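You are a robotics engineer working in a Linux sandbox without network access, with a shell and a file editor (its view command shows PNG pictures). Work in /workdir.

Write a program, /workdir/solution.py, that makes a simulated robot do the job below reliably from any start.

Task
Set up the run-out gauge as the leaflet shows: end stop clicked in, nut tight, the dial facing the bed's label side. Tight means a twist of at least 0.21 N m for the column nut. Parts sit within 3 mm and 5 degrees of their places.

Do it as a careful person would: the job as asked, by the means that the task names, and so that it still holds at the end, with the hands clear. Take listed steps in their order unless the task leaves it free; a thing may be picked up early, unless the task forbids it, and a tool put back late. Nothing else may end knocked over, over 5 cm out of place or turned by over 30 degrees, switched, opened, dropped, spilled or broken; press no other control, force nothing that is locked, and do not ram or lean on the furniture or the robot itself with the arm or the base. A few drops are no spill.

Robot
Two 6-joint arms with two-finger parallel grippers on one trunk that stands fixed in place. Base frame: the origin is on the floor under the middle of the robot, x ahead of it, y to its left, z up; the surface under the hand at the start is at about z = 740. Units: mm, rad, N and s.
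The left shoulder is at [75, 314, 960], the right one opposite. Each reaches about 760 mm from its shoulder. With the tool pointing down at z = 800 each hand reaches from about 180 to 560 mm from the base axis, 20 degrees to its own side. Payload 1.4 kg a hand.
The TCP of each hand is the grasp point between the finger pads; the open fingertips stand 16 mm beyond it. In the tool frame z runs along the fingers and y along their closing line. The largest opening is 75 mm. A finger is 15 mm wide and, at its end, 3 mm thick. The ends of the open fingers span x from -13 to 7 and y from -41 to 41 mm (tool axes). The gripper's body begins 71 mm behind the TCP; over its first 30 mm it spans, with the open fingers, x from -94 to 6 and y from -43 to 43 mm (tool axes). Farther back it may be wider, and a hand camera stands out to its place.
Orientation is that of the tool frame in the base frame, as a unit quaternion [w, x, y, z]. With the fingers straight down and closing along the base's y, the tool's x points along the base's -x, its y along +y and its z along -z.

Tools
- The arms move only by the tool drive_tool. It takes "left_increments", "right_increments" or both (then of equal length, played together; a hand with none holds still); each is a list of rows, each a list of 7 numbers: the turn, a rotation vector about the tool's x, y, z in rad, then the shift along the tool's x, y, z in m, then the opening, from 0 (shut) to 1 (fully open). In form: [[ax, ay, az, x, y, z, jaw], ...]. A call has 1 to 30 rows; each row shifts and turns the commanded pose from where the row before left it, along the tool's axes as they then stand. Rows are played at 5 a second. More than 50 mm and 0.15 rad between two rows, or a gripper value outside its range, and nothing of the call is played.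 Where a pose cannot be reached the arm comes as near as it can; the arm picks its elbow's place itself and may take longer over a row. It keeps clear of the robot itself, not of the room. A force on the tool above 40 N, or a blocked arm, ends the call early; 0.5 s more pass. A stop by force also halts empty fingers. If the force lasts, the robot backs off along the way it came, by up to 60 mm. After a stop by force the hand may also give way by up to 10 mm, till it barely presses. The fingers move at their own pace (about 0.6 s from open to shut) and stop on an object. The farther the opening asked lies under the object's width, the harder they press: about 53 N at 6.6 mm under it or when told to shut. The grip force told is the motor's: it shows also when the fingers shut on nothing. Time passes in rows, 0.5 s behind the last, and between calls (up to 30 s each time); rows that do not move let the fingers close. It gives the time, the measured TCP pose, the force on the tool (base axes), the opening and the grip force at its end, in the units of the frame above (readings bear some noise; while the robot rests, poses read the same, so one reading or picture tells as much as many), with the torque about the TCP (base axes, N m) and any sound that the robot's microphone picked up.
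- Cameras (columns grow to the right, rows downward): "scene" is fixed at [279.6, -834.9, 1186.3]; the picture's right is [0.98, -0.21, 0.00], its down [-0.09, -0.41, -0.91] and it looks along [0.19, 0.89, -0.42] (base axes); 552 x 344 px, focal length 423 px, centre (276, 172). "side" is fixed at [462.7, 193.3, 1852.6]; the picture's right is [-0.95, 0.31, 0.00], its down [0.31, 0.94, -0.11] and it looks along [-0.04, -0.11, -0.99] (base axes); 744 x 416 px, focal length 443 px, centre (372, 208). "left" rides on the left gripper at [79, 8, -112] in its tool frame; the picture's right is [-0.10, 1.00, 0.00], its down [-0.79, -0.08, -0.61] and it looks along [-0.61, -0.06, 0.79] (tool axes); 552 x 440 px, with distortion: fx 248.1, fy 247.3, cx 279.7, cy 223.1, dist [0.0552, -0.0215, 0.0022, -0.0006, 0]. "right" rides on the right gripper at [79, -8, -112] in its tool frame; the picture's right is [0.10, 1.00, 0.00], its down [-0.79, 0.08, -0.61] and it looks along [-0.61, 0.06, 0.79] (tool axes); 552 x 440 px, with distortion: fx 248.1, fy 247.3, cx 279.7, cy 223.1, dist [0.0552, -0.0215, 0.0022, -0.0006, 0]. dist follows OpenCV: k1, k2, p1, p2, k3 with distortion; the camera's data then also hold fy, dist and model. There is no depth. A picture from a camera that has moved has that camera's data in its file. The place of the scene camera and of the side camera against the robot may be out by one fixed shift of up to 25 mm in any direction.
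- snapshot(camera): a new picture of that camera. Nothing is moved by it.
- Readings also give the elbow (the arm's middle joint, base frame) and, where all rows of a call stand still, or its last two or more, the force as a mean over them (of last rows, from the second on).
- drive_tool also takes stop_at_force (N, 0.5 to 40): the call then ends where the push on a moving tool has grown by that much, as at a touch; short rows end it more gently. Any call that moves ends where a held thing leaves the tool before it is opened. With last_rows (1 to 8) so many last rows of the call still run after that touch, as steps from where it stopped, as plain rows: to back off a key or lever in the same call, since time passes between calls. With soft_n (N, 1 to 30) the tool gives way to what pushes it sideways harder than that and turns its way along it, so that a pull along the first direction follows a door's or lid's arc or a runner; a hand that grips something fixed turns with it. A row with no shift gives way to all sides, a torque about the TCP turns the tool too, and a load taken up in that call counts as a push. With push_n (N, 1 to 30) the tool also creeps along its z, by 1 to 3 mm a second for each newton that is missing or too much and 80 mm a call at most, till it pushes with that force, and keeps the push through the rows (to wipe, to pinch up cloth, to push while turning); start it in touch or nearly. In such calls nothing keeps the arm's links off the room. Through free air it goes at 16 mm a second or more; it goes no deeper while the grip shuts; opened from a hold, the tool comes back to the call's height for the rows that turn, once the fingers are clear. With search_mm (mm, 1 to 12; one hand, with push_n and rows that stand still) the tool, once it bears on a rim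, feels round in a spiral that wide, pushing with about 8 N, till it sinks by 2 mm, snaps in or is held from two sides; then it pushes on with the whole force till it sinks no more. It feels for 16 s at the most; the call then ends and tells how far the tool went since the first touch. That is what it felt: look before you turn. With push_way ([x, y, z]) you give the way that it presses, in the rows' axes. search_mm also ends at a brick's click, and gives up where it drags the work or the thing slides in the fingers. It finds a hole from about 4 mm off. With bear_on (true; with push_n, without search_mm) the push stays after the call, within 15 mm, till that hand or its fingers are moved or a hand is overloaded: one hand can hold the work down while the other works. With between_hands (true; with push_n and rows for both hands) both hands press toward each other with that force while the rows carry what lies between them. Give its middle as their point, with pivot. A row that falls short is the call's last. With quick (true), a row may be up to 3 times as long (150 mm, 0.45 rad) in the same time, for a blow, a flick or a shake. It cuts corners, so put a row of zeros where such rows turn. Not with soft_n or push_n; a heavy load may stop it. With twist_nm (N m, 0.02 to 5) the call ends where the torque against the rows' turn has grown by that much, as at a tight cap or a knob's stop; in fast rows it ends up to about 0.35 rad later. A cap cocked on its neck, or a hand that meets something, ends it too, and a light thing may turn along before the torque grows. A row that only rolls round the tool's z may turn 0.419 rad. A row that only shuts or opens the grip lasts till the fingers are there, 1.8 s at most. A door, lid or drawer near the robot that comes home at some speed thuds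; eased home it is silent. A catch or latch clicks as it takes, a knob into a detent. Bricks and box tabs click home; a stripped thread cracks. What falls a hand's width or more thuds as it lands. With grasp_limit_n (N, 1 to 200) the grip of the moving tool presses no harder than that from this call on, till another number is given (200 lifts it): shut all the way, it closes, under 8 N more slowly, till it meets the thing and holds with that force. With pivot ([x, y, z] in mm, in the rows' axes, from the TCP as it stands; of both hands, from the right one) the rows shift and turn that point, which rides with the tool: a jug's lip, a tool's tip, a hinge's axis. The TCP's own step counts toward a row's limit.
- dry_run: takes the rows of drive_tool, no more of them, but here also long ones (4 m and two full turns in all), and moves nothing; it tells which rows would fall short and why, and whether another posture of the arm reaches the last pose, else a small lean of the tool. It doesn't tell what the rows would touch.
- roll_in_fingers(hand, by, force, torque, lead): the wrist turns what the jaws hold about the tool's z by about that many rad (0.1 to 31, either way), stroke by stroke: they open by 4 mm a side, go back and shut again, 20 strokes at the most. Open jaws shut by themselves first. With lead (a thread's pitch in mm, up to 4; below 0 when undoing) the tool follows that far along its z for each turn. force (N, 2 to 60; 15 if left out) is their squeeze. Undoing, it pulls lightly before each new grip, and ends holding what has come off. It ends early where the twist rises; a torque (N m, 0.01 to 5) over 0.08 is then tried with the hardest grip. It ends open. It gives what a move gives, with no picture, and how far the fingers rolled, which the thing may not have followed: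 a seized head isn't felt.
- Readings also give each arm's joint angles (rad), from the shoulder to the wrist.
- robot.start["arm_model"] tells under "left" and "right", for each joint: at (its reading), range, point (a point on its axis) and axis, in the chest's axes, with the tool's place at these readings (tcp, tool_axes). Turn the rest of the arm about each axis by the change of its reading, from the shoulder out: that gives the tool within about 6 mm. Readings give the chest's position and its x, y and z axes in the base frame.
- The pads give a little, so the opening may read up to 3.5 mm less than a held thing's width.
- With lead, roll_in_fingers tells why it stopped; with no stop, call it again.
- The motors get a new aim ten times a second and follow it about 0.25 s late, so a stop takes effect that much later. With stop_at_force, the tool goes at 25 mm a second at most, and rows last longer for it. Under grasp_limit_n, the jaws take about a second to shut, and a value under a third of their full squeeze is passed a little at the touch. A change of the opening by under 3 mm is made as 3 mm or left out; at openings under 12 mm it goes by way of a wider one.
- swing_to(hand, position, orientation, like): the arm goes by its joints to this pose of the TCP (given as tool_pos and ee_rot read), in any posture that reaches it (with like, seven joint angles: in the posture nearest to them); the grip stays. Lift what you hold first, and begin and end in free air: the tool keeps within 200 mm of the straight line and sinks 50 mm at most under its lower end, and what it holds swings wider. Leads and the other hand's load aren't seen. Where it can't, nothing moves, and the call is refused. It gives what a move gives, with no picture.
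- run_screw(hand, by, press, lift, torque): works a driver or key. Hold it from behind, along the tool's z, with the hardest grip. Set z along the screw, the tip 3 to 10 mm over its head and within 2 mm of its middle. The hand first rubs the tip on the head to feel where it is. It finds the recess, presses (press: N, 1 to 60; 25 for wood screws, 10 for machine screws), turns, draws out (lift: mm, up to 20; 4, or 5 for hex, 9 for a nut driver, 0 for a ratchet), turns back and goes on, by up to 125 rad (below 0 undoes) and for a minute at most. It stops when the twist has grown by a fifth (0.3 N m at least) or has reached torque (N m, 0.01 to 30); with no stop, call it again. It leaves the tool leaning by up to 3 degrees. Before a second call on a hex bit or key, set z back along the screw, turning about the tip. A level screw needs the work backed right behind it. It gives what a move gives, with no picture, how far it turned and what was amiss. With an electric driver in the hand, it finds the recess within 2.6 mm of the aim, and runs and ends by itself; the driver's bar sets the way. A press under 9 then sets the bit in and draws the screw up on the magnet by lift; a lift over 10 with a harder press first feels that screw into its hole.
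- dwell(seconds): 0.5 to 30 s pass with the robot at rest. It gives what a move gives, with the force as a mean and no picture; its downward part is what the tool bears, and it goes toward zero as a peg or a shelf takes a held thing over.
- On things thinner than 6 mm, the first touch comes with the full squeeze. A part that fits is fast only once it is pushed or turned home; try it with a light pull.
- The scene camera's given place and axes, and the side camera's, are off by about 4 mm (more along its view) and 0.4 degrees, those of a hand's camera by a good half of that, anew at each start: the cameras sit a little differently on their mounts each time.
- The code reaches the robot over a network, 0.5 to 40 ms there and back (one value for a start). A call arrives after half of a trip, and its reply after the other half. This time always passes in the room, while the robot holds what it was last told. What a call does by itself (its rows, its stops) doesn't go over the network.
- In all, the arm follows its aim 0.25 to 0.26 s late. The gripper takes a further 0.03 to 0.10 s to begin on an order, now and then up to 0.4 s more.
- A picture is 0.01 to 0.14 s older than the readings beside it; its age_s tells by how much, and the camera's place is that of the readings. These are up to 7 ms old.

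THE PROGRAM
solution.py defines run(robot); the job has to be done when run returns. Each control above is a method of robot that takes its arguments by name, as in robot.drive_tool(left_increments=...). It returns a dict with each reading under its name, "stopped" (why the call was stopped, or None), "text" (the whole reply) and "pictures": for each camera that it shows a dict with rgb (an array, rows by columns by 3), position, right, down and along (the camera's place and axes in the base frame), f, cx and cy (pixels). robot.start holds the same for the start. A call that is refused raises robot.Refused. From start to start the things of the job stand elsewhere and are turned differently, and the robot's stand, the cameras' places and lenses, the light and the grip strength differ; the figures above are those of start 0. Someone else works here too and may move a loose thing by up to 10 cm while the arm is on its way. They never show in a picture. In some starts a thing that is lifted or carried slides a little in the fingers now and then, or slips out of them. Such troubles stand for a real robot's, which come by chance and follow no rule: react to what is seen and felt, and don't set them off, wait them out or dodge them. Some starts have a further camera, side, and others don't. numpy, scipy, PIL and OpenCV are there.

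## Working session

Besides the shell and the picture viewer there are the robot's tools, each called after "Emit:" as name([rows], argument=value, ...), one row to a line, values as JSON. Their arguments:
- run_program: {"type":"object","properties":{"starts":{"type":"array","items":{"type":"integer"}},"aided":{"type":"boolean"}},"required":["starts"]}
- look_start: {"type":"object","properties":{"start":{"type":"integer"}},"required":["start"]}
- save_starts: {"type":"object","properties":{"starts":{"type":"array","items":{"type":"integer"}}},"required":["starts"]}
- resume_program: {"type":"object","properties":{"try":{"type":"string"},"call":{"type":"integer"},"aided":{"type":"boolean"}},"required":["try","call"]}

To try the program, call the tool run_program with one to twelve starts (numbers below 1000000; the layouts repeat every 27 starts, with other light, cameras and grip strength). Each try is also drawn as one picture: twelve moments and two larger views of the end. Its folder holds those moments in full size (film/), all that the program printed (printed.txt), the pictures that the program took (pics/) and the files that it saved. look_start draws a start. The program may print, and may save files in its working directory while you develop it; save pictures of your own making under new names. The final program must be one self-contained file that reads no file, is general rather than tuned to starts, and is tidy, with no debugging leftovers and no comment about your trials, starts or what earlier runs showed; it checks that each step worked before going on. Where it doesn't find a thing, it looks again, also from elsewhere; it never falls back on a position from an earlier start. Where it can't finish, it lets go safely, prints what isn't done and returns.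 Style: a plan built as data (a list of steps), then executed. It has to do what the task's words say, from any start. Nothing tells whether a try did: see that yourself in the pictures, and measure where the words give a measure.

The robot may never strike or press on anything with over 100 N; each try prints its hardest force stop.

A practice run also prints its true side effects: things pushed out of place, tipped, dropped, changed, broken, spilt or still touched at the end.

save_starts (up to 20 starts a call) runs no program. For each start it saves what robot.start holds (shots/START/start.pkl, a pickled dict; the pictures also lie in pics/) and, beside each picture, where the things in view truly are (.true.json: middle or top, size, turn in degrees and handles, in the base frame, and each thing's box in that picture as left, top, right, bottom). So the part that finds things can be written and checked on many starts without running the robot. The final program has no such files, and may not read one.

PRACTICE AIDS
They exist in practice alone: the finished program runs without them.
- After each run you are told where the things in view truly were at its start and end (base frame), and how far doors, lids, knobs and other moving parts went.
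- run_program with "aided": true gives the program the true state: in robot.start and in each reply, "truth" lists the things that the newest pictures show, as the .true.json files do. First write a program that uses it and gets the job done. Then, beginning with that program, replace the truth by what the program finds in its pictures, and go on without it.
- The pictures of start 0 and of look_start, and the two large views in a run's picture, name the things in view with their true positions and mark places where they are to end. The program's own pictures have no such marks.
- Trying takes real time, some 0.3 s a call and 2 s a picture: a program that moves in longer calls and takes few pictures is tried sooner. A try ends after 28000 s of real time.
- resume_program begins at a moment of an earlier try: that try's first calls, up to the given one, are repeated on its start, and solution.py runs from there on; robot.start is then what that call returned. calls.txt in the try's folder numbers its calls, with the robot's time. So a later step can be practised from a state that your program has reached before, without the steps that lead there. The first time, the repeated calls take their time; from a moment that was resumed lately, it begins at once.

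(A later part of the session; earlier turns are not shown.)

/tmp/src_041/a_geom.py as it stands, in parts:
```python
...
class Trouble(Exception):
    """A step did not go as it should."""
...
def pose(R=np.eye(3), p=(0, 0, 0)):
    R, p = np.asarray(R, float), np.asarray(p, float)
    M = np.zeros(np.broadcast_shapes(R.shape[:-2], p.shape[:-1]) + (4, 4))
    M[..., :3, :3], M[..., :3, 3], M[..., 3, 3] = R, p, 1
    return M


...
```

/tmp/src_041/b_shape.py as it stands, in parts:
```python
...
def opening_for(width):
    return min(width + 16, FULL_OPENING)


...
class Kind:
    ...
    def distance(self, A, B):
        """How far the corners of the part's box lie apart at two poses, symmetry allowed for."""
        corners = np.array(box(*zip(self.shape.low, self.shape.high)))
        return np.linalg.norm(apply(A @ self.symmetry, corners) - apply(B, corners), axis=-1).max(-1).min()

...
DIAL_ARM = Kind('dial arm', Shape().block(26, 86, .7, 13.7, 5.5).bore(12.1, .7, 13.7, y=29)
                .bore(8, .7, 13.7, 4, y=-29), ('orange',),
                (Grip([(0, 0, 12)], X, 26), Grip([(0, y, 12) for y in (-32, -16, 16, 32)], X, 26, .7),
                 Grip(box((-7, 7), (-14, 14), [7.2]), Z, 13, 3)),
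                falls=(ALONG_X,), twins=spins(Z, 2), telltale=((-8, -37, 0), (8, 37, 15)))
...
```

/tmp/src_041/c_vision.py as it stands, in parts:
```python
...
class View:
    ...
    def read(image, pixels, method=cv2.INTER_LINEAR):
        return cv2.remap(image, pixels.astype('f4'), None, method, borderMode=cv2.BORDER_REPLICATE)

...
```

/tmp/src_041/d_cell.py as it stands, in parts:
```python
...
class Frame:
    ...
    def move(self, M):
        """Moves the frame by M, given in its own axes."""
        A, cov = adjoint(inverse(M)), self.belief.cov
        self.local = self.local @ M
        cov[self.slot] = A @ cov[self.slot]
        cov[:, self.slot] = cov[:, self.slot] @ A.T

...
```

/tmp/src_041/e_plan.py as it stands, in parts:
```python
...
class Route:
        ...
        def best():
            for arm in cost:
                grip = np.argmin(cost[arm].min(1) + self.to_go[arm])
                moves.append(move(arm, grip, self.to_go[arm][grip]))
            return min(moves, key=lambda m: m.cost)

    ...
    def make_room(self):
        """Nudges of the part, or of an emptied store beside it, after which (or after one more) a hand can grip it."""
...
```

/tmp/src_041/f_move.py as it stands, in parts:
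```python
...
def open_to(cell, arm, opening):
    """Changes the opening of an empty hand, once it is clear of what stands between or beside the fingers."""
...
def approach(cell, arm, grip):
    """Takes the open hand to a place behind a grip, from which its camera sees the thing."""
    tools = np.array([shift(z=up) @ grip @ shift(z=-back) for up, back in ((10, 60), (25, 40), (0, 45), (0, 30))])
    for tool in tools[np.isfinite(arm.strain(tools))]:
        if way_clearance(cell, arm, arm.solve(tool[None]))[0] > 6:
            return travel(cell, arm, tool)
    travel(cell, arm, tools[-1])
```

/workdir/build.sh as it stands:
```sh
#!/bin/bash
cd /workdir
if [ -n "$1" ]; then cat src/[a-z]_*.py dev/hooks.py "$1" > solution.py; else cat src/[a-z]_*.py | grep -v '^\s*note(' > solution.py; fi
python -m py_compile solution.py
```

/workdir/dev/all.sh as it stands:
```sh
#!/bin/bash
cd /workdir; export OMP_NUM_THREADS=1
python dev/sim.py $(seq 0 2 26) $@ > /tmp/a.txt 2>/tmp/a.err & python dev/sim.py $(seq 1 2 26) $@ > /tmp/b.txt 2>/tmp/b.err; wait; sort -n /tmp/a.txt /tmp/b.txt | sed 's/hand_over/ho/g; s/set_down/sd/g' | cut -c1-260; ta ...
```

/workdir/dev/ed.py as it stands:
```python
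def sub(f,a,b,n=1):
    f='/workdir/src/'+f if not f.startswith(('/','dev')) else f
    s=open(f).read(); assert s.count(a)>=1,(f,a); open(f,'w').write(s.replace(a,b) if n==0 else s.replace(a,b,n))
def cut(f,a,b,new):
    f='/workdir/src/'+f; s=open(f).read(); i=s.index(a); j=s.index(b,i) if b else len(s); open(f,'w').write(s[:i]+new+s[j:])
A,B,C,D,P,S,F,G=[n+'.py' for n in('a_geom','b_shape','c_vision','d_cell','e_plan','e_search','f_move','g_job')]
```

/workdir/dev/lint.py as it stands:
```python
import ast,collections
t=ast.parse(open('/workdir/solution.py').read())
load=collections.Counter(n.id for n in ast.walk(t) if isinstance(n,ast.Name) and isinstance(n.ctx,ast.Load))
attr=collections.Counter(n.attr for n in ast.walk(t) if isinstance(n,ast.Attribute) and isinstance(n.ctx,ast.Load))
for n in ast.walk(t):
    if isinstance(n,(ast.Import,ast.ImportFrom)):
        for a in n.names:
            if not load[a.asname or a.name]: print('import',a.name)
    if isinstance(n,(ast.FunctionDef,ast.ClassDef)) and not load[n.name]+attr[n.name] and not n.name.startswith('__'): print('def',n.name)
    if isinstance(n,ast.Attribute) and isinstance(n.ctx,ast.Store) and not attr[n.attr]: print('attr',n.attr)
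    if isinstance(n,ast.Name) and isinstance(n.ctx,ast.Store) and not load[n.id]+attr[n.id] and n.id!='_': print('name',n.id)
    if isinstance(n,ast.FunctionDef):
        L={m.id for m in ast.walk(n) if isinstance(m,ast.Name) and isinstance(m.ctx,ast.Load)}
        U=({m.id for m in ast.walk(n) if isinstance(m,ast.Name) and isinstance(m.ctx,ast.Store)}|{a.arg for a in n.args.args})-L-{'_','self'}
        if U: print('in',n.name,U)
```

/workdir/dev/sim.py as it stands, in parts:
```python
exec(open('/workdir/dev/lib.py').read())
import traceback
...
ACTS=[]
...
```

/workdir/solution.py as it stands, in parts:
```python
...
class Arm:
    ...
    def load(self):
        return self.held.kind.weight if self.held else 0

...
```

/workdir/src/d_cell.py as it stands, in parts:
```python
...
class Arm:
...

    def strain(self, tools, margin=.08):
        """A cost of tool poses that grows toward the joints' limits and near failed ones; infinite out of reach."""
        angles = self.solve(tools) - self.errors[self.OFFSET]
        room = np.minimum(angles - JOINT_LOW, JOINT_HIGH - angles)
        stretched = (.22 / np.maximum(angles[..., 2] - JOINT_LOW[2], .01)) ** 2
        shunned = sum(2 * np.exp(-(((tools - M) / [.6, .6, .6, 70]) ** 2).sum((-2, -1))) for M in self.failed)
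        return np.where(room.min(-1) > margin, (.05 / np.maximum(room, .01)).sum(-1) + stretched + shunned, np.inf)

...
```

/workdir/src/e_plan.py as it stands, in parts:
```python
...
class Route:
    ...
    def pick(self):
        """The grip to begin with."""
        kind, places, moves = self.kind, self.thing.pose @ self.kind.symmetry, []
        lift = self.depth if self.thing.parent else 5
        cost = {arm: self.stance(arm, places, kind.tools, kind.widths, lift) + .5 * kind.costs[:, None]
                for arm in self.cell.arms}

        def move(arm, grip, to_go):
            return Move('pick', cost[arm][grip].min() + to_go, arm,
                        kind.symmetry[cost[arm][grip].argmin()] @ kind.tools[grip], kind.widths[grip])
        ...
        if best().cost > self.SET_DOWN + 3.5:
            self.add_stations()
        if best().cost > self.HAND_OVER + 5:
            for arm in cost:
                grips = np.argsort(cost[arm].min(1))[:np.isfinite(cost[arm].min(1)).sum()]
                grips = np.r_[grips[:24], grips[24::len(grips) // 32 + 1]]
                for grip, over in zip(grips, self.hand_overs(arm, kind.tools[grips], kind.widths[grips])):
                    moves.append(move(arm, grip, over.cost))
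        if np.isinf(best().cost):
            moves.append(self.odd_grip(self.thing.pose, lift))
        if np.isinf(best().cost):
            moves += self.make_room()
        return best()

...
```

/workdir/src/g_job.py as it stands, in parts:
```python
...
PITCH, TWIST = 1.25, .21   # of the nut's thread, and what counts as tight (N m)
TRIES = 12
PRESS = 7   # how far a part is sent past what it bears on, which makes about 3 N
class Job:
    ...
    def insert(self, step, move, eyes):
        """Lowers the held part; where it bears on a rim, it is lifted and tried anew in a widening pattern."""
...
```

```bash
cd /workdir && sed -n 346,392p src/e_plan.py; grep -n "def \|argv" dev/sim.py | head -40
```

```text
            strip = apply(shift(y=-offset) @ inverse(frame), skin)
            x, _, z = strip[np.abs(strip[:, 1]) < 7].T
            face = z[x < x.min() + 3]
            touch = inverse(thing.pose) @ frame @ shift(x.min() - 4, offset, face.min() + .6 * np.ptp(face))
            swings = abs(offset) > 24
            travel = np.r_[-8, -4, np.arange(0, 39 if thing is not self.thing else 115 if swings else 58, 9.5)]
            steps = shift(y=-offset) @ turn(Z, -travel / offset / 2) @ shift(y=offset) if swings else shift(travel)
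            places = shift(z=10 * (travel < -4)) @ frame @ steps @ inverse(frame) @ thing.pose
            yield from list(self.nudges(thing, places, touch))[::-2 if swings and thing is self.thing else -9]

    def after(self, move, outlook):
        """A nudge with the cost that the outlook from its end adds."""
        home, move.thing.local = move.thing.local, move.place
        cost = outlook()
        move.thing.local = home
        return replace(move, cost=move.cost + cost)

    def make_room(self):
        """Nudges of the part, or of an emptied store beside it, after which (or after one more) a hand can grip it."""
        things, part = self.cell.things, self.thing

        def grip():
            return self.odd_grip(part.pose, 5).cost

        def swing_and_grip():
            return min((self.after(move, grip).cost for move in self.pushes(part, 0)), default=np.inf)

        firsts = [] if part.parent else list(self.pushes(part, 24 if part.shape.radius < 60 else 8))
        for store in things:
            if store.kind in (RACK, REST, HOLDER) and not store.nudged and apart(store.pose, part.pose)[0] < 200:
                firsts += [] if any(t.parent is store for t in things) else self.pushes(store, 4)
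        moves = [move for move in (self.after(first, grip) for first in firsts) if np.isfinite(move.cost)]
        if not (moves or part.parent):
            seconds = (self.after(first, swing_and_grip) for first in firsts)
            moves = list(islice((move for move in seconds if np.isfinite(move.cost)), 8))
        return moves

    def strokes(self):
        """The grip that can turn the part furthest about its upright axis, and its lowest and highest angle."""
        best, step = (Move('turn', np.inf), 0, 0), 5 * DEG
        for arm in self.cell.arms:
            costs = self.stance(arm, self.goals[0] @ spins(Z, 72), self.kind.tools, self.kind.widths, self.depth)
            for tool, width, cost in zip(self.kind.tools, self.kind.widths, np.tile(costs, 2)):
                for first, count in product(np.flatnonzero(np.isfinite(cost[:72])), range(7, 37, 2)):
                    total = cost[first:first + count + 1].max() + 60 / count
                    if total < best[0].cost:
                        best = Move('turn', total, arm, tool, width), first * step, (first + count) * step
3:VERB='-v' in sys.argv
4:def note(*a):
7:def rd(s,r): ARMS[s.name]=s; _rd(s,r)
11:    def __init__(s,n):
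15:    def drive_tool(s,**kw):
31:def off(thing,base,goal): return to_vector(inverse(base.pose@goal)@thing.pose)/[1,1,1,DEG,DEG,DEG]
32:def words(r): return ''
40:def t(s,arm,thing,width): s.cell.robot.block[arm.name]=width; _t(s,arm,thing,width)
43:def c(s,step,thing,eyes): thing.local=step.goal; _c(s,step,thing,eyes)
44:Job.confirm=c; TRIES=6 if '-t' in sys.argv else 1
46:def h(s,arm,thing,tool,width):
48:    if '-p' in sys.argv: thing.local=pose(p=PAD)@from_vector(PR.normal(0,[1,.2,1,1*DEG,1.5*DEG,1*DEG]))@pose(p=-PAD)@thing.local
50:def truth_of(*a): return ''
52:def _log(name):
54:    def g(s,*a):
60:def layout(n):
68:def place(job,n):
81:  for n in [int(a) for a in sys.argv[1:] if a[0]!='-']:
```

```bash
cd /workdir && cat > /tmp/e3.py <<'EOF'
import sys; sys.path.insert(0,'/workdir/dev')
from ed import *
sub(D,'''    def strain(self, tools, margin=.08):
''','''    def failures(self, tools):
        """How often the present step has gone wrong from these tool poses; one nearby counts in part."""
        return sum(np.exp(-(((tools - M) / [.6, .6, .6, 70]) ** 2).sum((-2, -1))) for M in self.failed)

    def strain(self, tools, margin=.08):
''')
sub(D,'''        shunned = sum(2 * np.exp(-(((tools - M) / [.6, .6, .6, 70]) ** 2).sum((-2, -1))) for M in self.failed)
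''','''        shunned = 2 * self.failures(tools)
''')
sub(P,'''        if np.isinf(best().cost):
            moves += self.make_room()
        return best()
''','''        choice, loose = best(), self.thing.parent is None
        if np.isinf(choice.cost) or (loose and choice.arm.failures(self.thing.pose @ choice.tool) > 1.3):
            return min(self.make_room(), key=lambda m: m.cost, default=choice)
        return choice
''')
sub(P,'''        """The grip to begin with."""''','''        """The grip to begin with, or a nudge where there is none or only one that keeps failing."""''')
sub(G,'TRIES = 12','TRIES = 15')
EOF
python /tmp/e3.py; sed -n 76,100p dev/sim.py
```

```text
            c=[{**c[0],'centre':np.mean([t['centre'] for t in c],0)}]
        else: T.remove(c[0])
        M=shift(*c[0]['centre'][:2])@turn(Z,c[0]['yaw']*DEG)
        th.put(None,M@shift(y=-12)@DIAL.stands[1]@(turn(Z,np.pi) if n%27 in(19,22) else HERE) if th.kind is DIAL else M@th.kind.stands[0],0); th.lost=False
if __name__=='__main__':
  for n in [int(a) for a in sys.argv[1:] if a[0]!='-']:
    t0=time.time(); job=Job(Sim(n)); bad=[]
    try: place(job,n)
    except KeyError as e: print(n,'no truth for',e); continue
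    try:
        ACTS.clear()
        for step in PLAN: bad=step.name; job.do(step)
        bad='ok'
    except Trouble as e: bad=f'{bad}: {e} '+str([f'{f.name}' for f in traceback.extract_tb(e.__traceback__)][2:])
    print(n,bad,'%.0fs'%(time.time()-t0),''.join(ACTS)[0 if VERB else ''.join(ACTS).find(' stop'):],flush=True)
```

```bash
cd /workdir && export OMP_NUM_THREADS=1 && python - <<'EOF'
s=open('dev/sim.py').read()
inj='''
_take=Job.take; FIRST={}
def take(s,thing,move):
    if thing.kind is DIAL_ARM and thing.parent is None:
        home=FIRST.setdefault(id(s),thing.pose)
        if thing.kind.distance(home,thing.pose)<5:
            open_to(s.cell,move.arm,opening_for(move.width)); approach(s.cell,move.arm,thing.pose@move.tool); ACTS.append('!'); raise Trouble('x')
    _take(s,thing,move)
Job.take=take; TRIES=15; KEEP=[]
_init=Job.__init__
def init(s,r): KEEP.append(s); _init(s,r)
Job.__init__=init
'''
open('dev/sim2.py','w').write(s.replace("if __name__=='__main__':",inj+"if __name__=='__main__':"))
EOF
(timeout 550 python dev/sim2.py 15 13 -p | grep -v trying | cut -c1-420) & (timeout 550 python dev/sim2.py 18 10 -p | grep -v trying| cut -c1-420); wait
```

```text
15 ok 60s  stop15:R38>R37 colu19:R38>R39 bar9:L8>L17[nudge holder [-38.  -3.] 0]R[nudge dial arm [-21. -10.] 37]R arm26:R55! arm26:R55! arm26:R55! arm26:R55![nudge dial arm [11. 35.] 60]R arm26:R45>R44 nut28:L23>L23 dial55:R7[set_down]R dial55:R22>R70
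13 ok 46s  stop15:L30>L28 colu19:L45>L45 bar9:L0>L17[nudge dial arm [-15. -33.] 60]R arm26:R45! arm26:R45! arm26:R45! arm26:R52! arm26:R52![nudge dial arm [ -8. -27.] -45]R arm26:R45>R45 nut28:R45>R43 dial55:R22>R66
18 ok 73s  stop15:R30>R30 colu19:R38>R39 bar9:L8>L17[nudge holder [-38.  -1.] 0]R arm26:R45! arm26:R52! arm26:R52! arm26:R52! arm26:R52! arm26:R52![nudge dial arm [-16.  33.] -60]R arm26:R30[set_down]R arm26:L23>L23 nut28:L23>L22 dial55:R15[set_down]R dial55:R22>R69
10 ok 104s  stop15:R30>R30 colu19:R30>R30 bar9:R8>R17[nudge dial arm [-39.  22.] -74]R arm26:R23! arm26:R15! arm26:R38! arm26:R7! arm26:R30! arm26:R52![nudge dial arm [ -4. -36.] -60]R arm26:R15[set_down]R arm26:R23>R21 nut28:R30>R27 dial55:R22>R68
```

```bash
cd /workdir && timeout 560 dev/all.sh -p -t | awk '{printf "%s:%s ", $1,$2}'; ./build.sh && python dev/lint.py; awk 'length>120' solution.py | wc -l; cp solution.py /tmp/final_042.py; rm -rf /tmp/src_042; cp -r src /tmp/src_042; md5sum solution.py
```

```text
0:ok 1:ok 2:ok 3:ok 4:ok 5:ok 6:ok 7:ok 8:ok 9:ok 10:ok 11:ok 12:ok 13:ok 14:ok 15:ok 16:ok 17:ok 18:ok 19:ok 20:ok 21:ok 22:ok 23:ok 24:ok 25:ok 26:ok def survey
in survey {'step'}
def click_in
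def tighten
def check
in check {'step'}
0
9f8866672192b8bf5cb017baea628bed  solution.py
```

Emit:
run_program(starts=[323,324,325,326,333,334,336,337,339,341,342,366])

```text
start 323: the program ran to its end; ended at 1081 s after 701 calls; force stops 0; side effects: none; picture: runs/042_start323/film.png
truly, at the start (base frame, mm): gauge bed middle [426.0, -19.0, 763.0], turned -105.0 degrees; roller stand middle [480.0, 316.0, 760.0], turned -151.0 degrees; roller stand middle [395.0, 272.0, 760.0], turned 113.0 degrees; steel roller middle [420.0, 192.0, 775.0], turned -94.0 degrees; steel roller middle [465.0, 189.0, 775.0], turned -94.0 degrees; steel roller middle [511.0, 186.0, 775.0], turned -94.0 degrees; steel roller middle [557.0, 183.0, 775.0], turned -94.0 degrees; square column middle [557.0, -265.0, 808.0], turned -97.0 degrees; test bar middle [263.0, 15.0, 764.0], turned -85.0 degrees; dial arm middle [436.0, -279.0, 747.0], turned -154.0 degrees; small dial indicator middle [336.0, -340.0, 749.0], turned -21.0 degrees; brass end stop middle [564.0, -204.0, 805.0], turned -97.0 degrees; column nut middle [353.0, -245.0, 747.0], turned -7.0 degrees; nylon bar rest middle [263.0, 15.0, 753.0], turned -85.0 degrees; nylon gauge holder middle [557.0, -265.0, 761.0], turned -97.0 degrees; nylon roller holder middle [488.0, 188.0, 760.0], turned -94.0 degrees
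truly, at the end (base frame, mm): gauge bed middle [426.0, -19.0, 763.0], turned -105.0 degrees; roller stand middle [385.0, -86.0, 778.0], turned -105.0 degrees; roller stand middle [425.0, 59.0, 778.0], turned 75.0 degrees; steel roller middle [441.0, 54.0, 793.0], turned -105.0 degrees; steel roller middle [409.0, 63.0, 793.0], turned -105.0 degrees; steel roller middle [401.0, -91.0, 793.0], turned -105.0 degrees; steel roller middle [369.0, -81.0, 793.0], turned -105.0 degrees; square column middle [460.0, -28.0, 812.0], turned -15.0 degrees; test bar middle [405.0, -13.0, 804.0], turned -105.0 degrees; dial arm middle [432.0, -20.0, 841.0], turned -106.0 degrees; small dial indicator middle [404.0, -12.0, 860.0], turned -104.0 degrees; brass end stop middle [439.0, 110.0, 781.0], turned -44.0 degrees; column nut middle [460.0, -28.0, 855.0], turned -104.0 degrees; long spacer middle [302.0, -602.0, 751.0], turned -94.0 degrees; short spacer middle [373.0, -586.0, 746.0], turned -94.0 degrees; long spacer middle [297.0, -672.0, 751.0], turned -94.0 degrees
fit the first roller: the roller has slipped out of the fingers; trying again
The gauge is set up.

start 324: the program ran to its end; ended at 947 s after 662 calls; force stops 0; side effects: none; picture: runs/042_start324/film.png
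truly, at the start (base frame, mm): gauge bed middle [497.0, 118.0, 763.0], turned 91.0 degrees; roller stand middle [622.0, 320.0, 760.0], turned -115.0 degrees; roller stand middle [556.0, 424.0, 760.0], turned 101.0 degrees; steel roller middle [372.0, 329.0, 775.0], turned -92.0 degrees; steel roller middle [418.0, 328.0, 775.0], turned -92.0 degrees; steel roller middle [464.0, 326.0, 775.0], turned -92.0 degrees; steel roller middle [510.0, 324.0, 775.0], turned -92.0 degrees; square column middle [660.0, -135.0, 808.0], turned -96.0 degrees; test bar middle [355.0, 86.0, 764.0], turned -76.0 degrees; dial arm middle [453.0, -106.0, 747.0], turned 96.0 degrees; small dial indicator middle [526.0, -355.0, 749.0], turned 144.0 degrees; brass end stop middle [666.0, -73.0, 805.0], turned -96.0 degrees; column nut middle [465.0, -266.0, 747.0], turned 81.0 degrees; long spacer middle [433.0, -492.0, 751.0], turned -89.0 degrees; long spacer middle [435.0, -562.0, 751.0], turned -89.0 degrees; short spacer middle [503.0, -470.0, 746.0], turned -89.0 degrees
truly, at the end (base frame, mm): gauge bed middle [497.0, 118.0, 763.0], turned 91.0 degrees; roller stand middle [519.0, 194.0, 778.0], turned -89.0 degrees; roller stand middle [520.0, 43.0, 778.0], turned 91.0 degrees; steel roller middle [503.0, 43.0, 793.0], turned -89.0 degrees; steel roller middle [537.0, 44.0, 793.0], turned -89.0 degrees; steel roller middle [502.0, 194.0, 793.0], turned -89.0 degrees; steel roller middle [535.0, 194.0, 793.0], turned -89.0 degrees; square column middle [462.0, 118.0, 812.0], turned 1.0 degrees; test bar middle [519.0, 118.0, 804.0], turned 91.0 degrees; dial arm middle [491.0, 119.0, 841.0], turned 91.0 degrees; small dial indicator middle [521.0, 119.0, 860.0], turned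 91.0 degrees; brass end stop middle [521.0, -10.0, 781.0], turned -44.0 degrees; column nut middle [463.0, 118.0, 855.0], turned 63.0 degrees; nylon roller holder middle [441.0, 325.0, 760.0], turned -92.0 degrees; long spacer middle [433.0, -492.0, 751.0], turned -89.0 degrees; long spacer middle [435.0, -562.0, 751.0], turned -89.0 degrees
The gauge is set up.

start 325: the program ran to its end; ended at 969 s after 694 calls; force stops 0; side effects: none; picture: runs/042_start325/film.png
truly, at the start (base frame, mm): gauge bed middle [492.0, 10.0, 763.0], turned -75.0 degrees; roller stand middle [367.0, 344.0, 760.0], turned 126.0 degrees; roller stand middle [575.0, 335.0, 760.0], turned -137.0 degrees; steel roller middle [450.0, 227.0, 775.0], turned -93.0 degrees; steel roller middle [496.0, 224.0, 775.0], turned -93.0 degrees; steel roller middle [542.0, 221.0, 775.0], turned -93.0 degrees; steel roller middle [588.0, 219.0, 775.0], turned -93.0 degrees; square column middle [576.0, -323.0, 808.0], turned -87.0 degrees; test bar middle [331.0, -70.0, 764.0], turned -62.0 degrees; dial arm middle [501.0, -282.0, 747.0], turned -20.0 degrees; small dial indicator middle [653.0, -210.0, 749.0], turned 13.0 degrees; brass end stop middle [574.0, -261.0, 805.0], turned -87.0 degrees; column nut middle [418.0, -306.0, 747.0], turned 24.0 degrees; nylon bar rest middle [331.0, -70.0, 753.0], turned -62.0 degrees; long spacer middle [407.0, -578.0, 751.0], turned -88.0 degrees; nylon roller holder middle [519.0, 223.0, 760.0], turned -93.0 degrees
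truly, at the end (base frame, mm): gauge bed middle [492.0, 10.0, 763.0], turned -75.0 degrees; roller stand middle [451.0, 77.0, 778.0], turned 105.0 degrees; roller stand middle [489.0, -68.0, 778.0], turned -75.0 degrees; steel roller middle [468.0, 81.0, 793.0], turned -75.0 degrees; steel roller middle [435.0, 73.0, 793.0], turned -75.0 degrees; steel roller middle [506.0, -64.0, 793.0], turned -75.0 degrees; steel roller middle [473.0, -73.0, 793.0], turned -75.0 degrees; square column middle [526.0, 19.0, 812.0], turned -75.0 degrees; test bar middle [470.0, 5.0, 804.0], turned -75.0 degrees; dial arm middle [498.0, 11.0, 841.0], turned -76.0 degrees; small dial indicator middle [469.0, 4.0, 860.0], turned -76.0 degrees; brass end stop middle [438.0, 129.0, 781.0], turned -28.0 degrees; column nut middle [525.0, 18.0, 855.0], turned 83.0 degrees; long spacer middle [407.0, -578.0, 751.0], turned -88.0 degrees; short spacer middle [476.0, -555.0, 746.0], turned -88.0 degrees; long spacer middle [410.0, -648.0, 751.0], turned -88.0 degrees
click in the end stop: the end stop does not click in; trying again
The gauge is set up.

start 326: the program ran to its end; ended at 1048 s after 756 calls; force stops 0; side effects: none; picture: runs/042_start326/film.png
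truly, at the start (base frame, mm): gauge bed middle [507.0, -101.0, 763.0], turned -91.0 degrees; roller stand middle [591.0, 257.0, 760.0], turned 142.0 degrees; roller stand middle [434.0, 323.0, 760.0], turned -45.0 degrees; steel roller middle [526.0, 157.0, 775.0], turned -117.0 degrees; steel roller middle [567.0, 136.0, 775.0], turned -117.0 degrees; steel roller middle [607.0, 115.0, 775.0], turned -117.0 degrees; steel roller middle [648.0, 93.0, 775.0], turned -117.0 degrees; square column middle [531.0, -400.0, 808.0], turned -90.0 degrees; test bar middle [371.0, 34.0, 764.0], turned -83.0 degrees; dial arm middle [416.0, -372.0, 747.0], turned -140.0 degrees; small dial indicator middle [626.0, -157.0, 749.0], turned -171.0 degrees; brass end stop middle [531.0, -338.0, 805.0], turned -90.0 degrees; column nut middle [383.0, -207.0, 747.0], turned 2.0 degrees; nylon gauge holder middle [531.0, -400.0, 761.0], turned -90.0 degrees; nylon bar rest middle [371.0, 34.0, 753.0], turned -83.0 degrees
truly, at the end (base frame, mm): gauge bed middle [507.0, -101.0, 763.0], turned -91.0 degrees; roller stand middle [484.0, -176.0, 778.0], turned 89.0 degrees; roller stand middle [487.0, -26.0, 778.0], turned -91.0 degrees; steel roller middle [503.0, -26.0, 793.0], turned -91.0 degrees; steel roller middle [470.0, -26.0, 793.0], turned -91.0 degrees; steel roller middle [501.0, -176.0, 793.0], turned -91.0 degrees; steel roller middle [467.0, -175.0, 793.0], turned -91.0 degrees; square column middle [543.0, -102.0, 812.0], turned -90.0 degrees; test bar middle [485.0, -100.0, 804.0], turned -91.0 degrees; dial arm middle [514.0, -102.0, 841.0], turned -91.0 degrees; small dial indicator middle [484.0, -101.0, 860.0], turned -91.0 degrees; brass end stop middle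 [487.0, 27.0, 781.0], turned -28.0 degrees; column nut middle [542.0, -102.0, 855.0], turned -47.0 degrees; nylon gauge holder middle [531.0, -400.0, 761.0], turned -90.0 degrees; long spacer middle [431.0, -623.0, 751.0], turned -91.0 degrees; short spacer middle [501.0, -604.0, 746.0], turned -91.0 degrees
fit the second stand: the roller stand has slipped out of the fingers; trying again
fit the nut: the column nut has slipped out of the fingers; trying again
The gauge is set up.

start 333: the program ran to its end; ended at 1137 s after 772 calls; force stops 0; side effects: none; picture: runs/042_start333/film.png
truly, at the start (base frame, mm): gauge bed middle [552.0, 40.0, 763.0], turned -94.0 degrees; roller stand middle [433.0, 434.0, 760.0], turned 142.0 degrees; roller stand middle [436.0, 189.0, 760.0], turned 156.0 degrees; steel roller middle [483.0, 300.0, 775.0], turned -102.0 degrees; steel roller middle [528.0, 290.0, 775.0], turned -102.0 degrees; steel roller middle [574.0, 281.0, 775.0], turned -102.0 degrees; steel roller middle [619.0, 271.0, 775.0], turned -102.0 degrees; square column middle [565.0, -299.0, 808.0], turned -106.0 degrees; test bar middle [412.0, 23.0, 764.0], turned -110.0 degrees; dial arm middle [434.0, -162.0, 747.0], turned -33.0 degrees; small dial indicator middle [682.0, -179.0, 749.0], turned -7.0 degrees; brass end stop middle [582.0, -239.0, 805.0], turned -106.0 degrees; column nut middle [334.0, -333.0, 747.0], turned 41.0 degrees; nylon bar rest middle [412.0, 23.0, 753.0], turned -110.0 degrees; nylon gauge holder middle [565.0, -299.0, 761.0], turned -106.0 degrees; nylon roller holder middle [551.0, 286.0, 760.0], turned -102.0 degrees
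truly, at the end (base frame, mm): gauge bed middle [552.0, 40.0, 763.0], turned -94.0 degrees; roller stand middle [535.0, 117.0, 778.0], turned 86.0 degrees; roller stand middle [526.0, -33.0, 778.0], turned 86.0 degrees; steel roller middle [552.0, 116.0, 793.0], turned -94.0 degrees; steel roller middle [518.0, 118.0, 793.0], turned -93.0 degrees; steel roller middle [543.0, -34.0, 793.0], turned -94.0 degrees; steel roller middle [509.0, -32.0, 793.0], turned -94.0 degrees; square column middle [587.0, 38.0, 812.0], turned -94.0 degrees; test bar middle [530.0, 42.0, 804.0], turned -93.0 degrees; dial arm middle [558.0, 40.0, 841.0], turned -93.0 degrees; small dial indicator middle [529.0, 41.0, 860.0], turned -94.0 degrees; brass end stop middle [538.0, 170.0, 781.0], turned -32.0 degrees; column nut middle [587.0, 38.0, 855.0], turned 121.0 degrees; long spacer middle [373.0, -537.0, 751.0], turned -96.0 degrees; long spacer middle [366.0, -607.0, 751.0], turned -96.0 degrees; short spacer middle [445.0, -525.0, 746.0], turned -96.0 degrees
fit the fourth roller: the roller has slipped out of the fingers; trying again
fit the dial: the dial has slipped out of the fingers; trying again
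The gauge is set up.

start 334: the program ran to its end; ended at 979 s after 674 calls; force stops 0; side effects: none; picture: runs/042_start334/film.png
truly, at the start (base frame, mm): gauge bed middle [471.0, 3.0, 763.0], turned -83.0 degrees; roller stand middle [343.0, 291.0, 760.0], turned -88.0 degrees; roller stand middle [413.0, 413.0, 760.0], turned 122.0 degrees; steel roller middle [428.0, 255.0, 775.0], turned -113.0 degrees; steel roller middle [471.0, 237.0, 775.0], turned -113.0 degrees; steel roller middle [513.0, 219.0, 775.0], turned -113.0 degrees; steel roller middle [556.0, 201.0, 775.0], turned -113.0 degrees; square column middle [510.0, -325.0, 808.0], turned -92.0 degrees; test bar middle [312.0, -52.0, 764.0], turned -92.0 degrees; dial arm middle [608.0, -181.0, 747.0], turned -172.0 degrees; small dial indicator middle [327.0, -328.0, 749.0], turned -97.0 degrees; brass end stop middle [513.0, -263.0, 805.0], turned -92.0 degrees; column nut middle [437.0, -248.0, 747.0], turned 75.0 degrees; nylon bar rest middle [312.0, -52.0, 753.0], turned -92.0 degrees; nylon gauge holder middle [510.0, -325.0, 761.0], turned -92.0 degrees; nylon roller holder middle [492.0, 228.0, 760.0], turned -113.0 degrees
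truly, at the end (base frame, mm): gauge bed middle [471.0, 3.0, 763.0], turned -83.0 degrees; roller stand middle [441.0, 75.0, 778.0], turned -83.0 degrees; roller stand middle [459.0, -74.0, 778.0], turned 97.0 degrees; steel roller middle [458.0, 77.0, 793.0], turned -83.0 degrees; steel roller middle [424.0, 73.0, 793.0], turned -83.0 degrees; steel roller middle [475.0, -71.0, 793.0], turned -83.0 degrees; steel roller middle [442.0, -75.0, 793.0], turned -83.0 degrees; square column middle [506.0, 7.0, 812.0], turned -83.0 degrees; test bar middle [450.0, 1.0, 804.0], turned -83.0 degrees; dial arm middle [477.0, 4.0, 841.0], turned -83.0 degrees; small dial indicator middle [448.0, 0.0, 860.0], turned -83.0 degrees; brass end stop middle [434.0, 128.0, 781.0], turned -22.0 degrees; column nut middle [506.0, 7.0, 855.0], turned 46.0 degrees; long spacer middle [307.0, -546.0, 751.0], turned -96.0 degrees; short spacer middle [379.0, -533.0, 746.0], turned -96.0 degrees; long spacer middle [300.0, -615.0, 751.0], turned -96.0 degrees
The gauge is set up.

start 336: the program ran to its end; ended at 939 s after 667 calls; force stops 0; side effects: none; picture: runs/042_start336/film.png
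truly, at the start (base frame, mm): gauge bed middle [552.0, 131.0, 763.0], turned -76.0 degrees; roller stand middle [363.0, 336.0, 760.0], turned -25.0 degrees; roller stand middle [391.0, 448.0, 760.0], turned 135.0 degrees; steel roller middle [449.0, 348.0, 775.0], turned -83.0 degrees; steel roller middle [495.0, 354.0, 775.0], turned -83.0 degrees; steel roller middle [540.0, 360.0, 775.0], turned -83.0 degrees; steel roller middle [586.0, 365.0, 775.0], turned -83.0 degrees; square column middle [606.0, -167.0, 808.0], turned -63.0 degrees; test bar middle [417.0, 82.0, 764.0], turned -77.0 degrees; dial arm middle [394.0, -254.0, 747.0], turned -174.0 degrees; small dial indicator middle [433.0, -100.0, 749.0], turned -75.0 degrees; brass end stop middle [578.0, -111.0, 805.0], turned -63.0 degrees; column nut middle [473.0, -311.0, 747.0], turned -78.0 degrees; nylon bar rest middle [417.0, 82.0, 753.0], turned -77.0 degrees; nylon roller holder middle [517.0, 357.0, 760.0], turned -83.0 degrees; nylon gauge holder middle [606.0, -167.0, 761.0], turned -63.0 degrees
truly, at the end (base frame, mm): gauge bed middle [552.0, 131.0, 763.0], turned -76.0 degrees; roller stand middle [514.0, 199.0, 778.0], turned -76.0 degrees; roller stand middle [549.0, 53.0, 778.0], turned 103.0 degrees; steel roller middle [530.0, 203.0, 793.0], turned -76.0 degrees; steel roller middle [497.0, 195.0, 793.0], turned -76.0 degrees; steel roller middle [565.0, 57.0, 793.0], turned -77.0 degrees; steel roller middle [532.0, 50.0, 793.0], turned -77.0 degrees; square column middle [587.0, 140.0, 812.0], turned -76.0 degrees; test bar middle [531.0, 127.0, 804.0], turned -76.0 degrees; dial arm middle [558.0, 133.0, 841.0], turned -78.0 degrees; small dial indicator middle [529.0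, 127.0, 860.0], turned -78.0 degrees; brass end stop middle [501.0, 251.0, 781.0], turned -70.0 degrees; column nut middle [586.0, 140.0, 855.0], turned -20.0 degrees; long spacer middle [455.0, -459.0, 751.0], turned -84.0 degrees; long spacer middle [463.0, -528.0, 751.0], turned -84.0 degrees; nylon roller holder middle [517.0, 356.0, 760.0], turned -83.0 degrees
The gauge is set up.

start 337: the program ran to its end; ended at 978 s after 693 calls; force stops 0; side effects: none; picture: runs/042_start337/film.png
truly, at the start (base frame, mm): gauge bed middle [482.0, 116.0, 763.0], turned -85.0 degrees; roller stand middle [303.0, 260.0, 760.0], turned -29.0 degrees; roller stand middle [259.0, 398.0, 760.0], turned 82.0 degrees; steel roller middle [400.0, 340.0, 775.0], turned -90.0 degrees; steel roller middle [446.0, 340.0, 775.0], turned -90.0 degrees; steel roller middle [492.0, 341.0, 775.0], turned -90.0 degrees; steel roller middle [538.0, 341.0, 775.0], turned -90.0 degrees; square column middle [442.0, -164.0, 808.0], turned -97.0 degrees; test bar middle [322.0, 86.0, 764.0], turned -94.0 degrees; dial arm middle [688.0, -243.0, 747.0], turned -144.0 degrees; small dial indicator middle [332.0, -192.0, 749.0], turned 158.0 degrees; brass end stop middle [449.0, -102.0, 805.0], turned -97.0 degrees; column nut middle [531.0, -179.0, 747.0], turned -105.0 degrees; long spacer middle [433.0, -491.0, 751.0], turned -83.0 degrees; nylon bar rest middle [322.0, 86.0, 753.0], turned -94.0 degrees; nylon roller holder middle [469.0, 341.0, 760.0], turned -90.0 degrees
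truly, at the end (base frame, mm): gauge bed middle [482.0, 116.0, 763.0], turned -85.0 degrees; roller stand middle [467.0, 39.0, 778.0], turned -85.0 degrees; roller stand middle [454.0, 189.0, 778.0], turned 95.0 degrees; steel roller middle [471.0, 190.0, 793.0], turned -85.0 degrees; steel roller middle [437.0, 188.0, 793.0], turned -85.0 degrees; steel roller middle [483.0, 41.0, 793.0], turned -85.0 degrees; steel roller middle [450.0, 38.0, 793.0], turned -85.0 degrees; square column middle [517.0, 119.0, 812.0], turned -85.0 degrees; test bar middle [460.0, 114.0, 805.0], turned -85.0 degrees; dial arm middle [488.0, 116.0, 841.0], turned -83.0 degrees; small dial indicator middle [459.0, 112.0, 860.0], turned -84.0 degrees; brass end stop middle [449.0, 242.0, 781.0], turned -55.0 degrees; column nut middle [517.0, 119.0, 855.0], turned -100.0 degrees; long spacer middle [433.0, -491.0, 751.0], turned -83.0 degrees; nylon roller holder middle [468.0, 340.0, 760.0], turned -90.0 degrees; long spacer middle [441.0, -560.0, 751.0], turned -83.0 degrees
fit the dial: the dial does not sit in its place; trying again
The gauge is set up.

start 339: the program ran to its end; ended at 1016 s after 727 calls; force stops 0; side effects: none; picture: runs/042_start339/film.png
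truly, at the start (base frame, mm): gauge bed middle [478.0, 41.0, 763.0], turned -84.0 degrees; roller stand middle [380.0, 262.0, 760.0], turned 101.0 degrees; roller stand middle [688.0, 301.0, 760.0], turned 76.0 degrees; steel roller middle [459.0, 259.0, 775.0], turned -88.0 degrees; steel roller middle [505.0, 260.0, 775.0], turned -88.0 degrees; steel roller middle [551.0, 262.0, 775.0], turned -88.0 degrees; steel roller middle [597.0, 263.0, 775.0], turned -88.0 degrees; square column middle [628.0, -285.0, 808.0], turned -85.0 degrees; test bar middle [342.0, 43.0, 764.0], turned -104.0 degrees; dial arm middle [732.0, -283.0, 747.0], turned -174.0 degrees; small dial indicator middle [524.0, -187.0, 749.0], turned -176.0 degrees; brass end stop middle [623.0, -223.0, 805.0], turned -85.0 degrees; column nut middle [352.0, -116.0, 747.0], turned -85.0 degrees; long spacer middle [476.0, -564.0, 751.0], turned -83.0 degrees; long spacer middle [484.0, -634.0, 751.0], turned -83.0 degrees; short spacer middle [543.0, -536.0, 746.0], turned -83.0 degrees
truly, at the end (base frame, mm): gauge bed middle [478.0, 41.0, 763.0], turned -84.0 degrees; roller stand middle [448.0, 113.0, 778.0], turned 96.0 degrees; roller stand middle [464.0, -36.0, 778.0], turned 96.0 degrees; steel roller middle [465.0, 115.0, 793.0], turned -84.0 degrees; steel roller middle [431.0, 111.0, 793.0], turned -84.0 degrees; steel roller middle [480.0, -34.0, 793.0], turned -84.0 degrees; steel roller middle [447.0, -37.0, 793.0], turned -84.0 degrees; square column middle [513.0, 45.0, 812.0], turned -84.0 degrees; test bar middle [456.0, 39.0, 805.0], turned -84.0 degrees; dial arm middle [484.0, 41.0, 841.0], turned -84.0 degrees; small dial indicator middle [454.0, 38.0, 860.0],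 turned -84.0 degrees; brass end stop middle [442.0, 166.0, 781.0], turned -21.0 degrees; column nut middle [512.0, 44.0, 855.0], turned -68.0 degrees; long spacer middle [476.0, -564.0, 751.0], turned -83.0 degrees; nylon roller holder middle [528.0, 261.0, 760.0], turned -88.0 degrees; short spacer middle [543.0, -536.0, 746.0], turned -83.0 degrees
fit the second stand: the roller stand is not where it was; trying again
fit the dial arm: the dial arm is not where it was; trying again
fit the dial arm: the dial arm is not where it was; trying again
The gauge is set up.

start 341: the program ran to its end; ended at 1019 s after 701 calls; force stops 0; side effects: none; picture: runs/042_start341/film.png
truly, at the start (base frame, mm): gauge bed middle [446.0, -41.0, 763.0], turned -96.0 degrees; roller stand middle [593.0, 217.0, 760.0], turned 8.0 degrees; roller stand middle [468.0, 306.0, 760.0], turned 168.0 degrees; steel roller middle [337.0, 212.0, 775.0], turned -86.0 degrees; steel roller middle [383.0, 215.0, 775.0], turned -86.0 degrees; steel roller middle [428.0, 218.0, 775.0], turned -86.0 degrees; steel roller middle [474.0, 220.0, 775.0], turned -86.0 degrees; square column middle [479.0, -322.0, 808.0], turned -89.0 degrees; test bar middle [331.0, -25.0, 764.0], turned -96.0 degrees; dial arm middle [601.0, 12.0, 747.0], turned -179.0 degrees; small dial indicator middle [595.0, -359.0, 749.0], turned -163.0 degrees; brass end stop middle [477.0, -260.0, 805.0], turned -89.0 degrees; column nut middle [258.0, -271.0, 747.0], turned 51.0 degrees; nylon roller holder middle [406.0, 216.0, 760.0], turned -86.0 degrees; nylon bar rest middle [331.0, -25.0, 753.0], turned -96.0 degrees; nylon gauge holder middle [479.0, -322.0, 761.0], turned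 -89.0 degrees
truly, at the end (base frame, mm): gauge bed middle [446.0, -41.0, 763.0], turned -96.0 degrees; roller stand middle [417.0, -114.0, 778.0], turned 84.0 degrees; roller stand middle [432.0, 36.0, 778.0], turned 84.0 degrees; steel roller middle [449.0, 34.0, 793.0], turned -96.0 degrees; steel roller middle [415.0, 38.0, 793.0], turned -96.0 degrees; steel roller middle [433.0, -115.0, 793.0], turned -96.0 degrees; steel roller middle [400.0, -111.0, 793.0], turned -96.0 degrees; square column middle [481.0, -45.0, 812.0], turned -96.0 degrees; test bar middle [424.0, -38.0, 804.0], turned -96.0 degrees; dial arm middle [452.0, -42.0, 841.0], turned -96.0 degrees; small dial indicator middle [423.0, -38.0, 860.0], turned -96.0 degrees; brass end stop middle [437.0, 89.0, 781.0], turned -27.0 degrees; column nut middle [480.0, -45.0, 855.0], turned -76.0 degrees; long spacer middle [291.0, -560.0, 751.0], turned -97.0 degrees; short spacer middle [363.0, -549.0, 746.0], turned -97.0 degrees; long spacer middle [283.0, -630.0, 751.0], turned -97.0 degrees
fit the first stand: the roller stand is not where it was; trying again
fit the dial arm: the fingers shut to 0 mm on the dial arm; trying again
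fit the dial arm: the dial arm is not where it was; trying again
The gauge is set up.

start 342: the program ran to its end; ended at 999 s after 687 calls; force stops 0; side effects: none; picture: runs/042_start342/film.png
truly, at the start (base frame, mm): gauge bed middle [484.0, 40.0, 763.0], turned -68.0 degrees; roller stand middle [351.0, 255.0, 760.0], turned -123.0 degrees; roller stand middle [351.0, 332.0, 760.0], turned 80.0 degrees; steel roller middle [450.0, 318.0, 775.0], turned -88.0 degrees; steel roller middle [496.0, 320.0, 775.0], turned -88.0 degrees; steel roller middle [542.0, 322.0, 775.0], turned -88.0 degrees; steel roller middle [588.0, 324.0, 775.0], turned -88.0 degrees; square column middle [580.0, -216.0, 808.0], turned -88.0 degrees; test bar middle [313.0, 9.0, 764.0], turned -96.0 degrees; dial arm middle [668.0, -209.0, 747.0], turned 146.0 degrees; small dial indicator middle [466.0, -248.0, 749.0], turned -140.0 degrees; brass end stop middle [577.0, -154.0, 805.0], turned -88.0 degrees; column nut middle [325.0, -156.0, 747.0], turned -110.0 degrees; nylon bar rest middle [313.0, 9.0, 753.0], turned -96.0 degrees; nylon gauge holder middle [580.0, -216.0, 761.0], turned -88.0 degrees; nylon roller holder middle [519.0, 321.0, 760.0], turned -88.0 degrees
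truly, at the end (base frame, mm): gauge bed middle [484.0, 40.0, 763.0], turned -68.0 degrees; roller stand middle [491.0, -38.0, 778.0], turned 112.0 degrees; roller stand middle [436.0, 102.0, 778.0], turned 112.0 degrees; steel roller middle [451.0, 109.0, 793.0], turned -68.0 degrees; steel roller middle [420.0, 96.0, 793.0], turned -68.0 degrees; steel roller middle [507.0, -32.0, 793.0], turned -68.0 degrees; steel roller middle [475.0, -44.0, 793.0], turned -68.0 degrees; square column middle [517.0, 53.0, 812.0], turned -68.0 degrees; test bar middle [463.0, 33.0, 804.0], turned -68.0 degrees; dial arm middle [490.0, 43.0, 841.0], turned -68.0 degrees; small dial indicator middle [463.0, 32.0, 860.0], turned -67.0 degrees; brass end stop middle [416.0, 152.0, 781.0], turned -39.0 degrees; column nut middle [516.0, 53.0, 855.0], turned -104.0 degrees; long spacer middle [410.0, -521.0, 751.0], turned -88.0 degrees; long spacer middle [413.0, -591.0, 751.0], turned -88.0 degrees; short spacer middle [479.0, -498.0, 746.0], turned -88.0 degrees
The gauge is set up.

start 366: the program ran to its end; ended at 1012 s after 726 calls; force stops 0; side effects: none; picture: runs/042_start366/film.png
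truly, at the start (base frame, mm): gauge bed middle [478.0, 41.0, 763.0], turned -84.0 degrees; roller stand middle [380.0, 262.0, 760.0], turned 101.0 degrees; roller stand middle [688.0, 301.0, 760.0], turned 76.0 degrees; steel roller middle [459.0, 259.0, 775.0], turned -88.0 degrees; steel roller middle [505.0, 260.0, 775.0], turned -88.0 degrees; steel roller middle [551.0, 262.0, 775.0], turned -88.0 degrees; steel roller middle [597.0, 263.0, 775.0], turned -88.0 degrees; square column middle [628.0, -285.0, 808.0], turned -85.0 degrees; test bar middle [342.0, 43.0, 764.0], turned -104.0 degrees; dial arm middle [732.0, -283.0, 747.0], turned -174.0 degrees; small dial indicator middle [524.0, -187.0, 749.0], turned -176.0 degrees; brass end stop middle [623.0, -223.0, 805.0], turned -85.0 degrees; column nut middle [352.0, -116.0, 747.0], turned -85.0 degrees; long spacer middle [476.0, -564.0, 751.0], turned -83.0 degrees; short spacer middle [543.0, -536.0, 746.0], turned -83.0 degrees; short spacer middle [562.0, -614.0, 746.0], turned -83.0 degrees
truly, at the end (base frame, mm): gauge bed middle [478.0, 41.0, 763.0], turned -84.0 degrees; roller stand middle [448.0, 113.0, 778.0], turned 96.0 degrees; roller stand middle [463.0, -36.0, 778.0], turned 96.0 degrees; steel roller middle [465.0, 114.0, 793.0], turned -84.0 degrees; steel roller middle [431.0, 111.0, 793.0], turned -84.0 degrees; steel roller middle [480.0, -34.0, 793.0], turned -84.0 degrees; steel roller middle [447.0, -37.0, 793.0], turned -84.0 degrees; square column middle [513.0, 45.0, 812.0], turned -84.0 degrees; test bar middle [456.0, 39.0, 805.0], turned -84.0 degrees; dial arm middle [484.0, 42.0, 841.0], turned -84.0 degrees; small dial indicator middle [455.0, 39.0, 860.0],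 turned -84.0 degrees; brass end stop middle [442.0, 166.0, 781.0], turned -34.0 degrees; column nut middle [512.0, 44.0, 855.0], turned -64.0 degrees; long spacer middle [476.0, -564.0, 751.0], turned -83.0 degrees; nylon roller holder middle [527.0, 261.0, 760.0], turned -88.0 degrees; short spacer middle [543.0, -536.0, 746.0], turned -83.0 degrees
fit the dial arm: the dial arm is not where it was; trying again
The gauge is set up.
```

```bash
cd /workdir; python - <<'EOF'
s=open('/tmp/m039.py').read()
i=s.index('D={'); j=s.index('import sys')
D='''D={
323:((426,-19,-105),[(385,-86),(425,59),(441,54),(409,63),(401,-91),(369,-81),(460,-28),(405,-13),(432,-20),(404,-12),(439,110),(460,-28)],-104),
324:((497,118,91),[(519,194),(520,43),(503,43),(537,44),(502,194),(535,194),(462,118),(519,118),(491,119),(521,119),(521,-10),(463,118)],91),
325:((492,10,-75),[(451,77),(489,-68),(468,81),(435,73),(506,-64),(473,-73),(526,19),(470,5),(498,11),(469,4),(438,129),(525,18)],-76),
326:((507,-101,-91),[(484,-176),(487,-26),(503,-26),(470,-26),(501,-176),(467,-175),(543,-102),(485,-100),(514,-102),(484,-101),(487,27),(542,-102)],-91),
333:((552,40,-94),[(535,117),(526,-33),(552,116),(518,118),(543,-34),(509,-32),(587,38),(530,42),(558,40),(529,41),(538,170),(587,38)],-94),
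334:((471,3,-83),[(441,75),(459,-74),(458,77),(424,73),(475,-71),(442,-75),(506,7),(450,1),(477,4),(448,0),(434,128),(506,7)],-83),
336:((552,131,-76),[(514,199),(549,53),(530,203),(497,195),(565,57),(532,50),(587,140),(531,127),(558,133),(529,127),(501,251),(586,140)],-78),
337:((482,116,-85),[(467,39),(454,189),(471,190),(437,188),(483,41),(450,38),(517,119),(460,114),(488,116),(459,112),(449,242),(517,119)],-84),
339:((478,41,-84),[(448,113),(464,-36),(465,115),(431,111),(480,-34),(447,-37),(513,45),(456,39),(484,41),(454,38),(442,166),(512,44)],-84),
341:((446,-41,-96),[(417,-114),(432,36),(449,34),(415,38),(433,-115),(400,-111),(481,-45),(424,-38),(452,-42),(423,-38),(437,89),(480,-45)],-96),
342:((484,40,-68),[(491,-38),(436,102),(451,109),(420,96),(507,-32),(475,-44),(517,53),(463,33),(490,43),(463,32),(416,152),(516,53)],-67),
366:((478,41,-84),[(448,113),(463,-36),(465,114),(431,111),(480,-34),(447,-37),(513,45),(456,39),(484,42),(455,39),(442,166),(512,44)],-84),
}
'''
open('/tmp/m042.py','w').write(s[:i]+D+s[j:])
EOF
python /tmp/m042.py; md5sum solution.py runs/042_start366/solution.py; grep -nE "open\(|note\(|truth|pickle" solution.py | head
python - <<'EOF'
import glob,json,cv2,numpy as np
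dial={323:(404,-12),324:(521,119),325:(469,4),326:(484,-101),333:(529,41),334:(448,0),336:(529,127),337:(459,112),339:(454,38),341:(423,-38),342:(463,32),366:(455,39)}
bed={323:(426,-19),324:(497,118),325:(492,10),326:(507,-101),333:(552,40),334:(471,3),336:(552,131),337:(482,116),339:(478,41),341:(446,-41),342:(484,40),366:(478,41)}
ims=[]
for n,d in dial.items():
    fs=sorted(glob.glob(f'runs/042_start{n}/pics/*.png'))[-26:]; P=np.r_[d,835]; w=np.r_[np.subtract(d,bed[n]),0]
    def sc(f):
        v=np.array(json.load(open(f[:-3]+'json'))['position'])-P; return v@w/np.linalg.norm(v)
    f=max(fs,key=sc); c=json.load(open(f[:-3]+'json')); v=P-c['position']; z=v@c['along']
    u,t=int(c['cx']+c['f']*(v@c['right'])/z),int(c['cy']+c['f']*(v@c['down'])/z)
    im=cv2.copyMakeBorder(cv2.imread(f),130,130,130,130,0)[t:t+260,u:u+260][::-1,::-1].copy(); cv2.putText(im,str(n),(4,16),0,.6,(0,0,255),2); ims.append(im)
cv2.imwrite('/tmp/sheet.png',np.vstack([np.hstack(ims[k:k+4]) for k in (0,4,8)]))
EOF
```

```text
stand stand rol rol rol rol col bar arm dial stop nut
323 [0.4 0.9 1.3 0.9 1.  0.6 0.8 0.2 1.1 1.5 1.3 0.8] dial turn 1
324 [1.5 0.5 0.8 0.4 1.2 0.9 1.2 0.1 1.5 2.1 0.3 2.1] dial turn 0
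325 [0.4 1.2 0.7 0.7 0.2 1.4 0.8 0.7 1.1 1.8 0.8 2.2] dial turn -1
326 [0.5 0.8 0.2 0.7 0.8 0.4 0.4 0.1 0.9 1.1 0.9 1.1] dial turn 0
333 [0.7 1.2 0.8 1.  1.8 0.7 1.  0.1 1.1 1.2 1.1 1. ] dial turn 0
334 [1.  0.7 1.6 0.4 1.2 1.1 0.8 0.9 1.  1.2 0.5 0.8] dial turn 0
336 [1.6 0.2 1.6 0.7 0.2 1.3 0.3 1.  0.8 2.1 1.6 1. ] dial turn -2
337 [0.5 0.5 1.  0.7 0.2 0.2 0.9 0.6 1.1 2.3 0.1 0.9] dial turn 1
339 [0.4 0.1 0.3 1.  0.4 0.8 0.8 0.2 1.2 2.2 0.8 2. ] dial turn 0
341 [1.  0.1 0.7 0.7 0.3 0.6 0.8 0.3 1.  1.3 0.6 1.8] dial turn 0
342 [0.7 0.9 1.5 0.9 0.4 1.4 0.6 0.9 0.6 0.6 1.2 1.5] dial turn 1
366 [0.4 1.  1.1 1.  0.4 0.8 0.8 0.2 1.  1.2 0.8 2. ] dial turn 0
9f8866672192b8bf5cb017baea628bed  solution.py
9f8866672192b8bf5cb017baea628bed  runs/042_start366/solution.pyTraceback (most recent call last):
  File "<stdin>", line 11, in <module>
cv2.error: OpenCV(4.12.0) :-1: error: (-5:Bad argument) in function 'putText'
> Overload resolution failed:
>  - Layout of the output array img is incompatible with cv::Mat
>  - Expected Ptr<cv::UMat> for argument 'img'
```

View /tmp/sheet.png

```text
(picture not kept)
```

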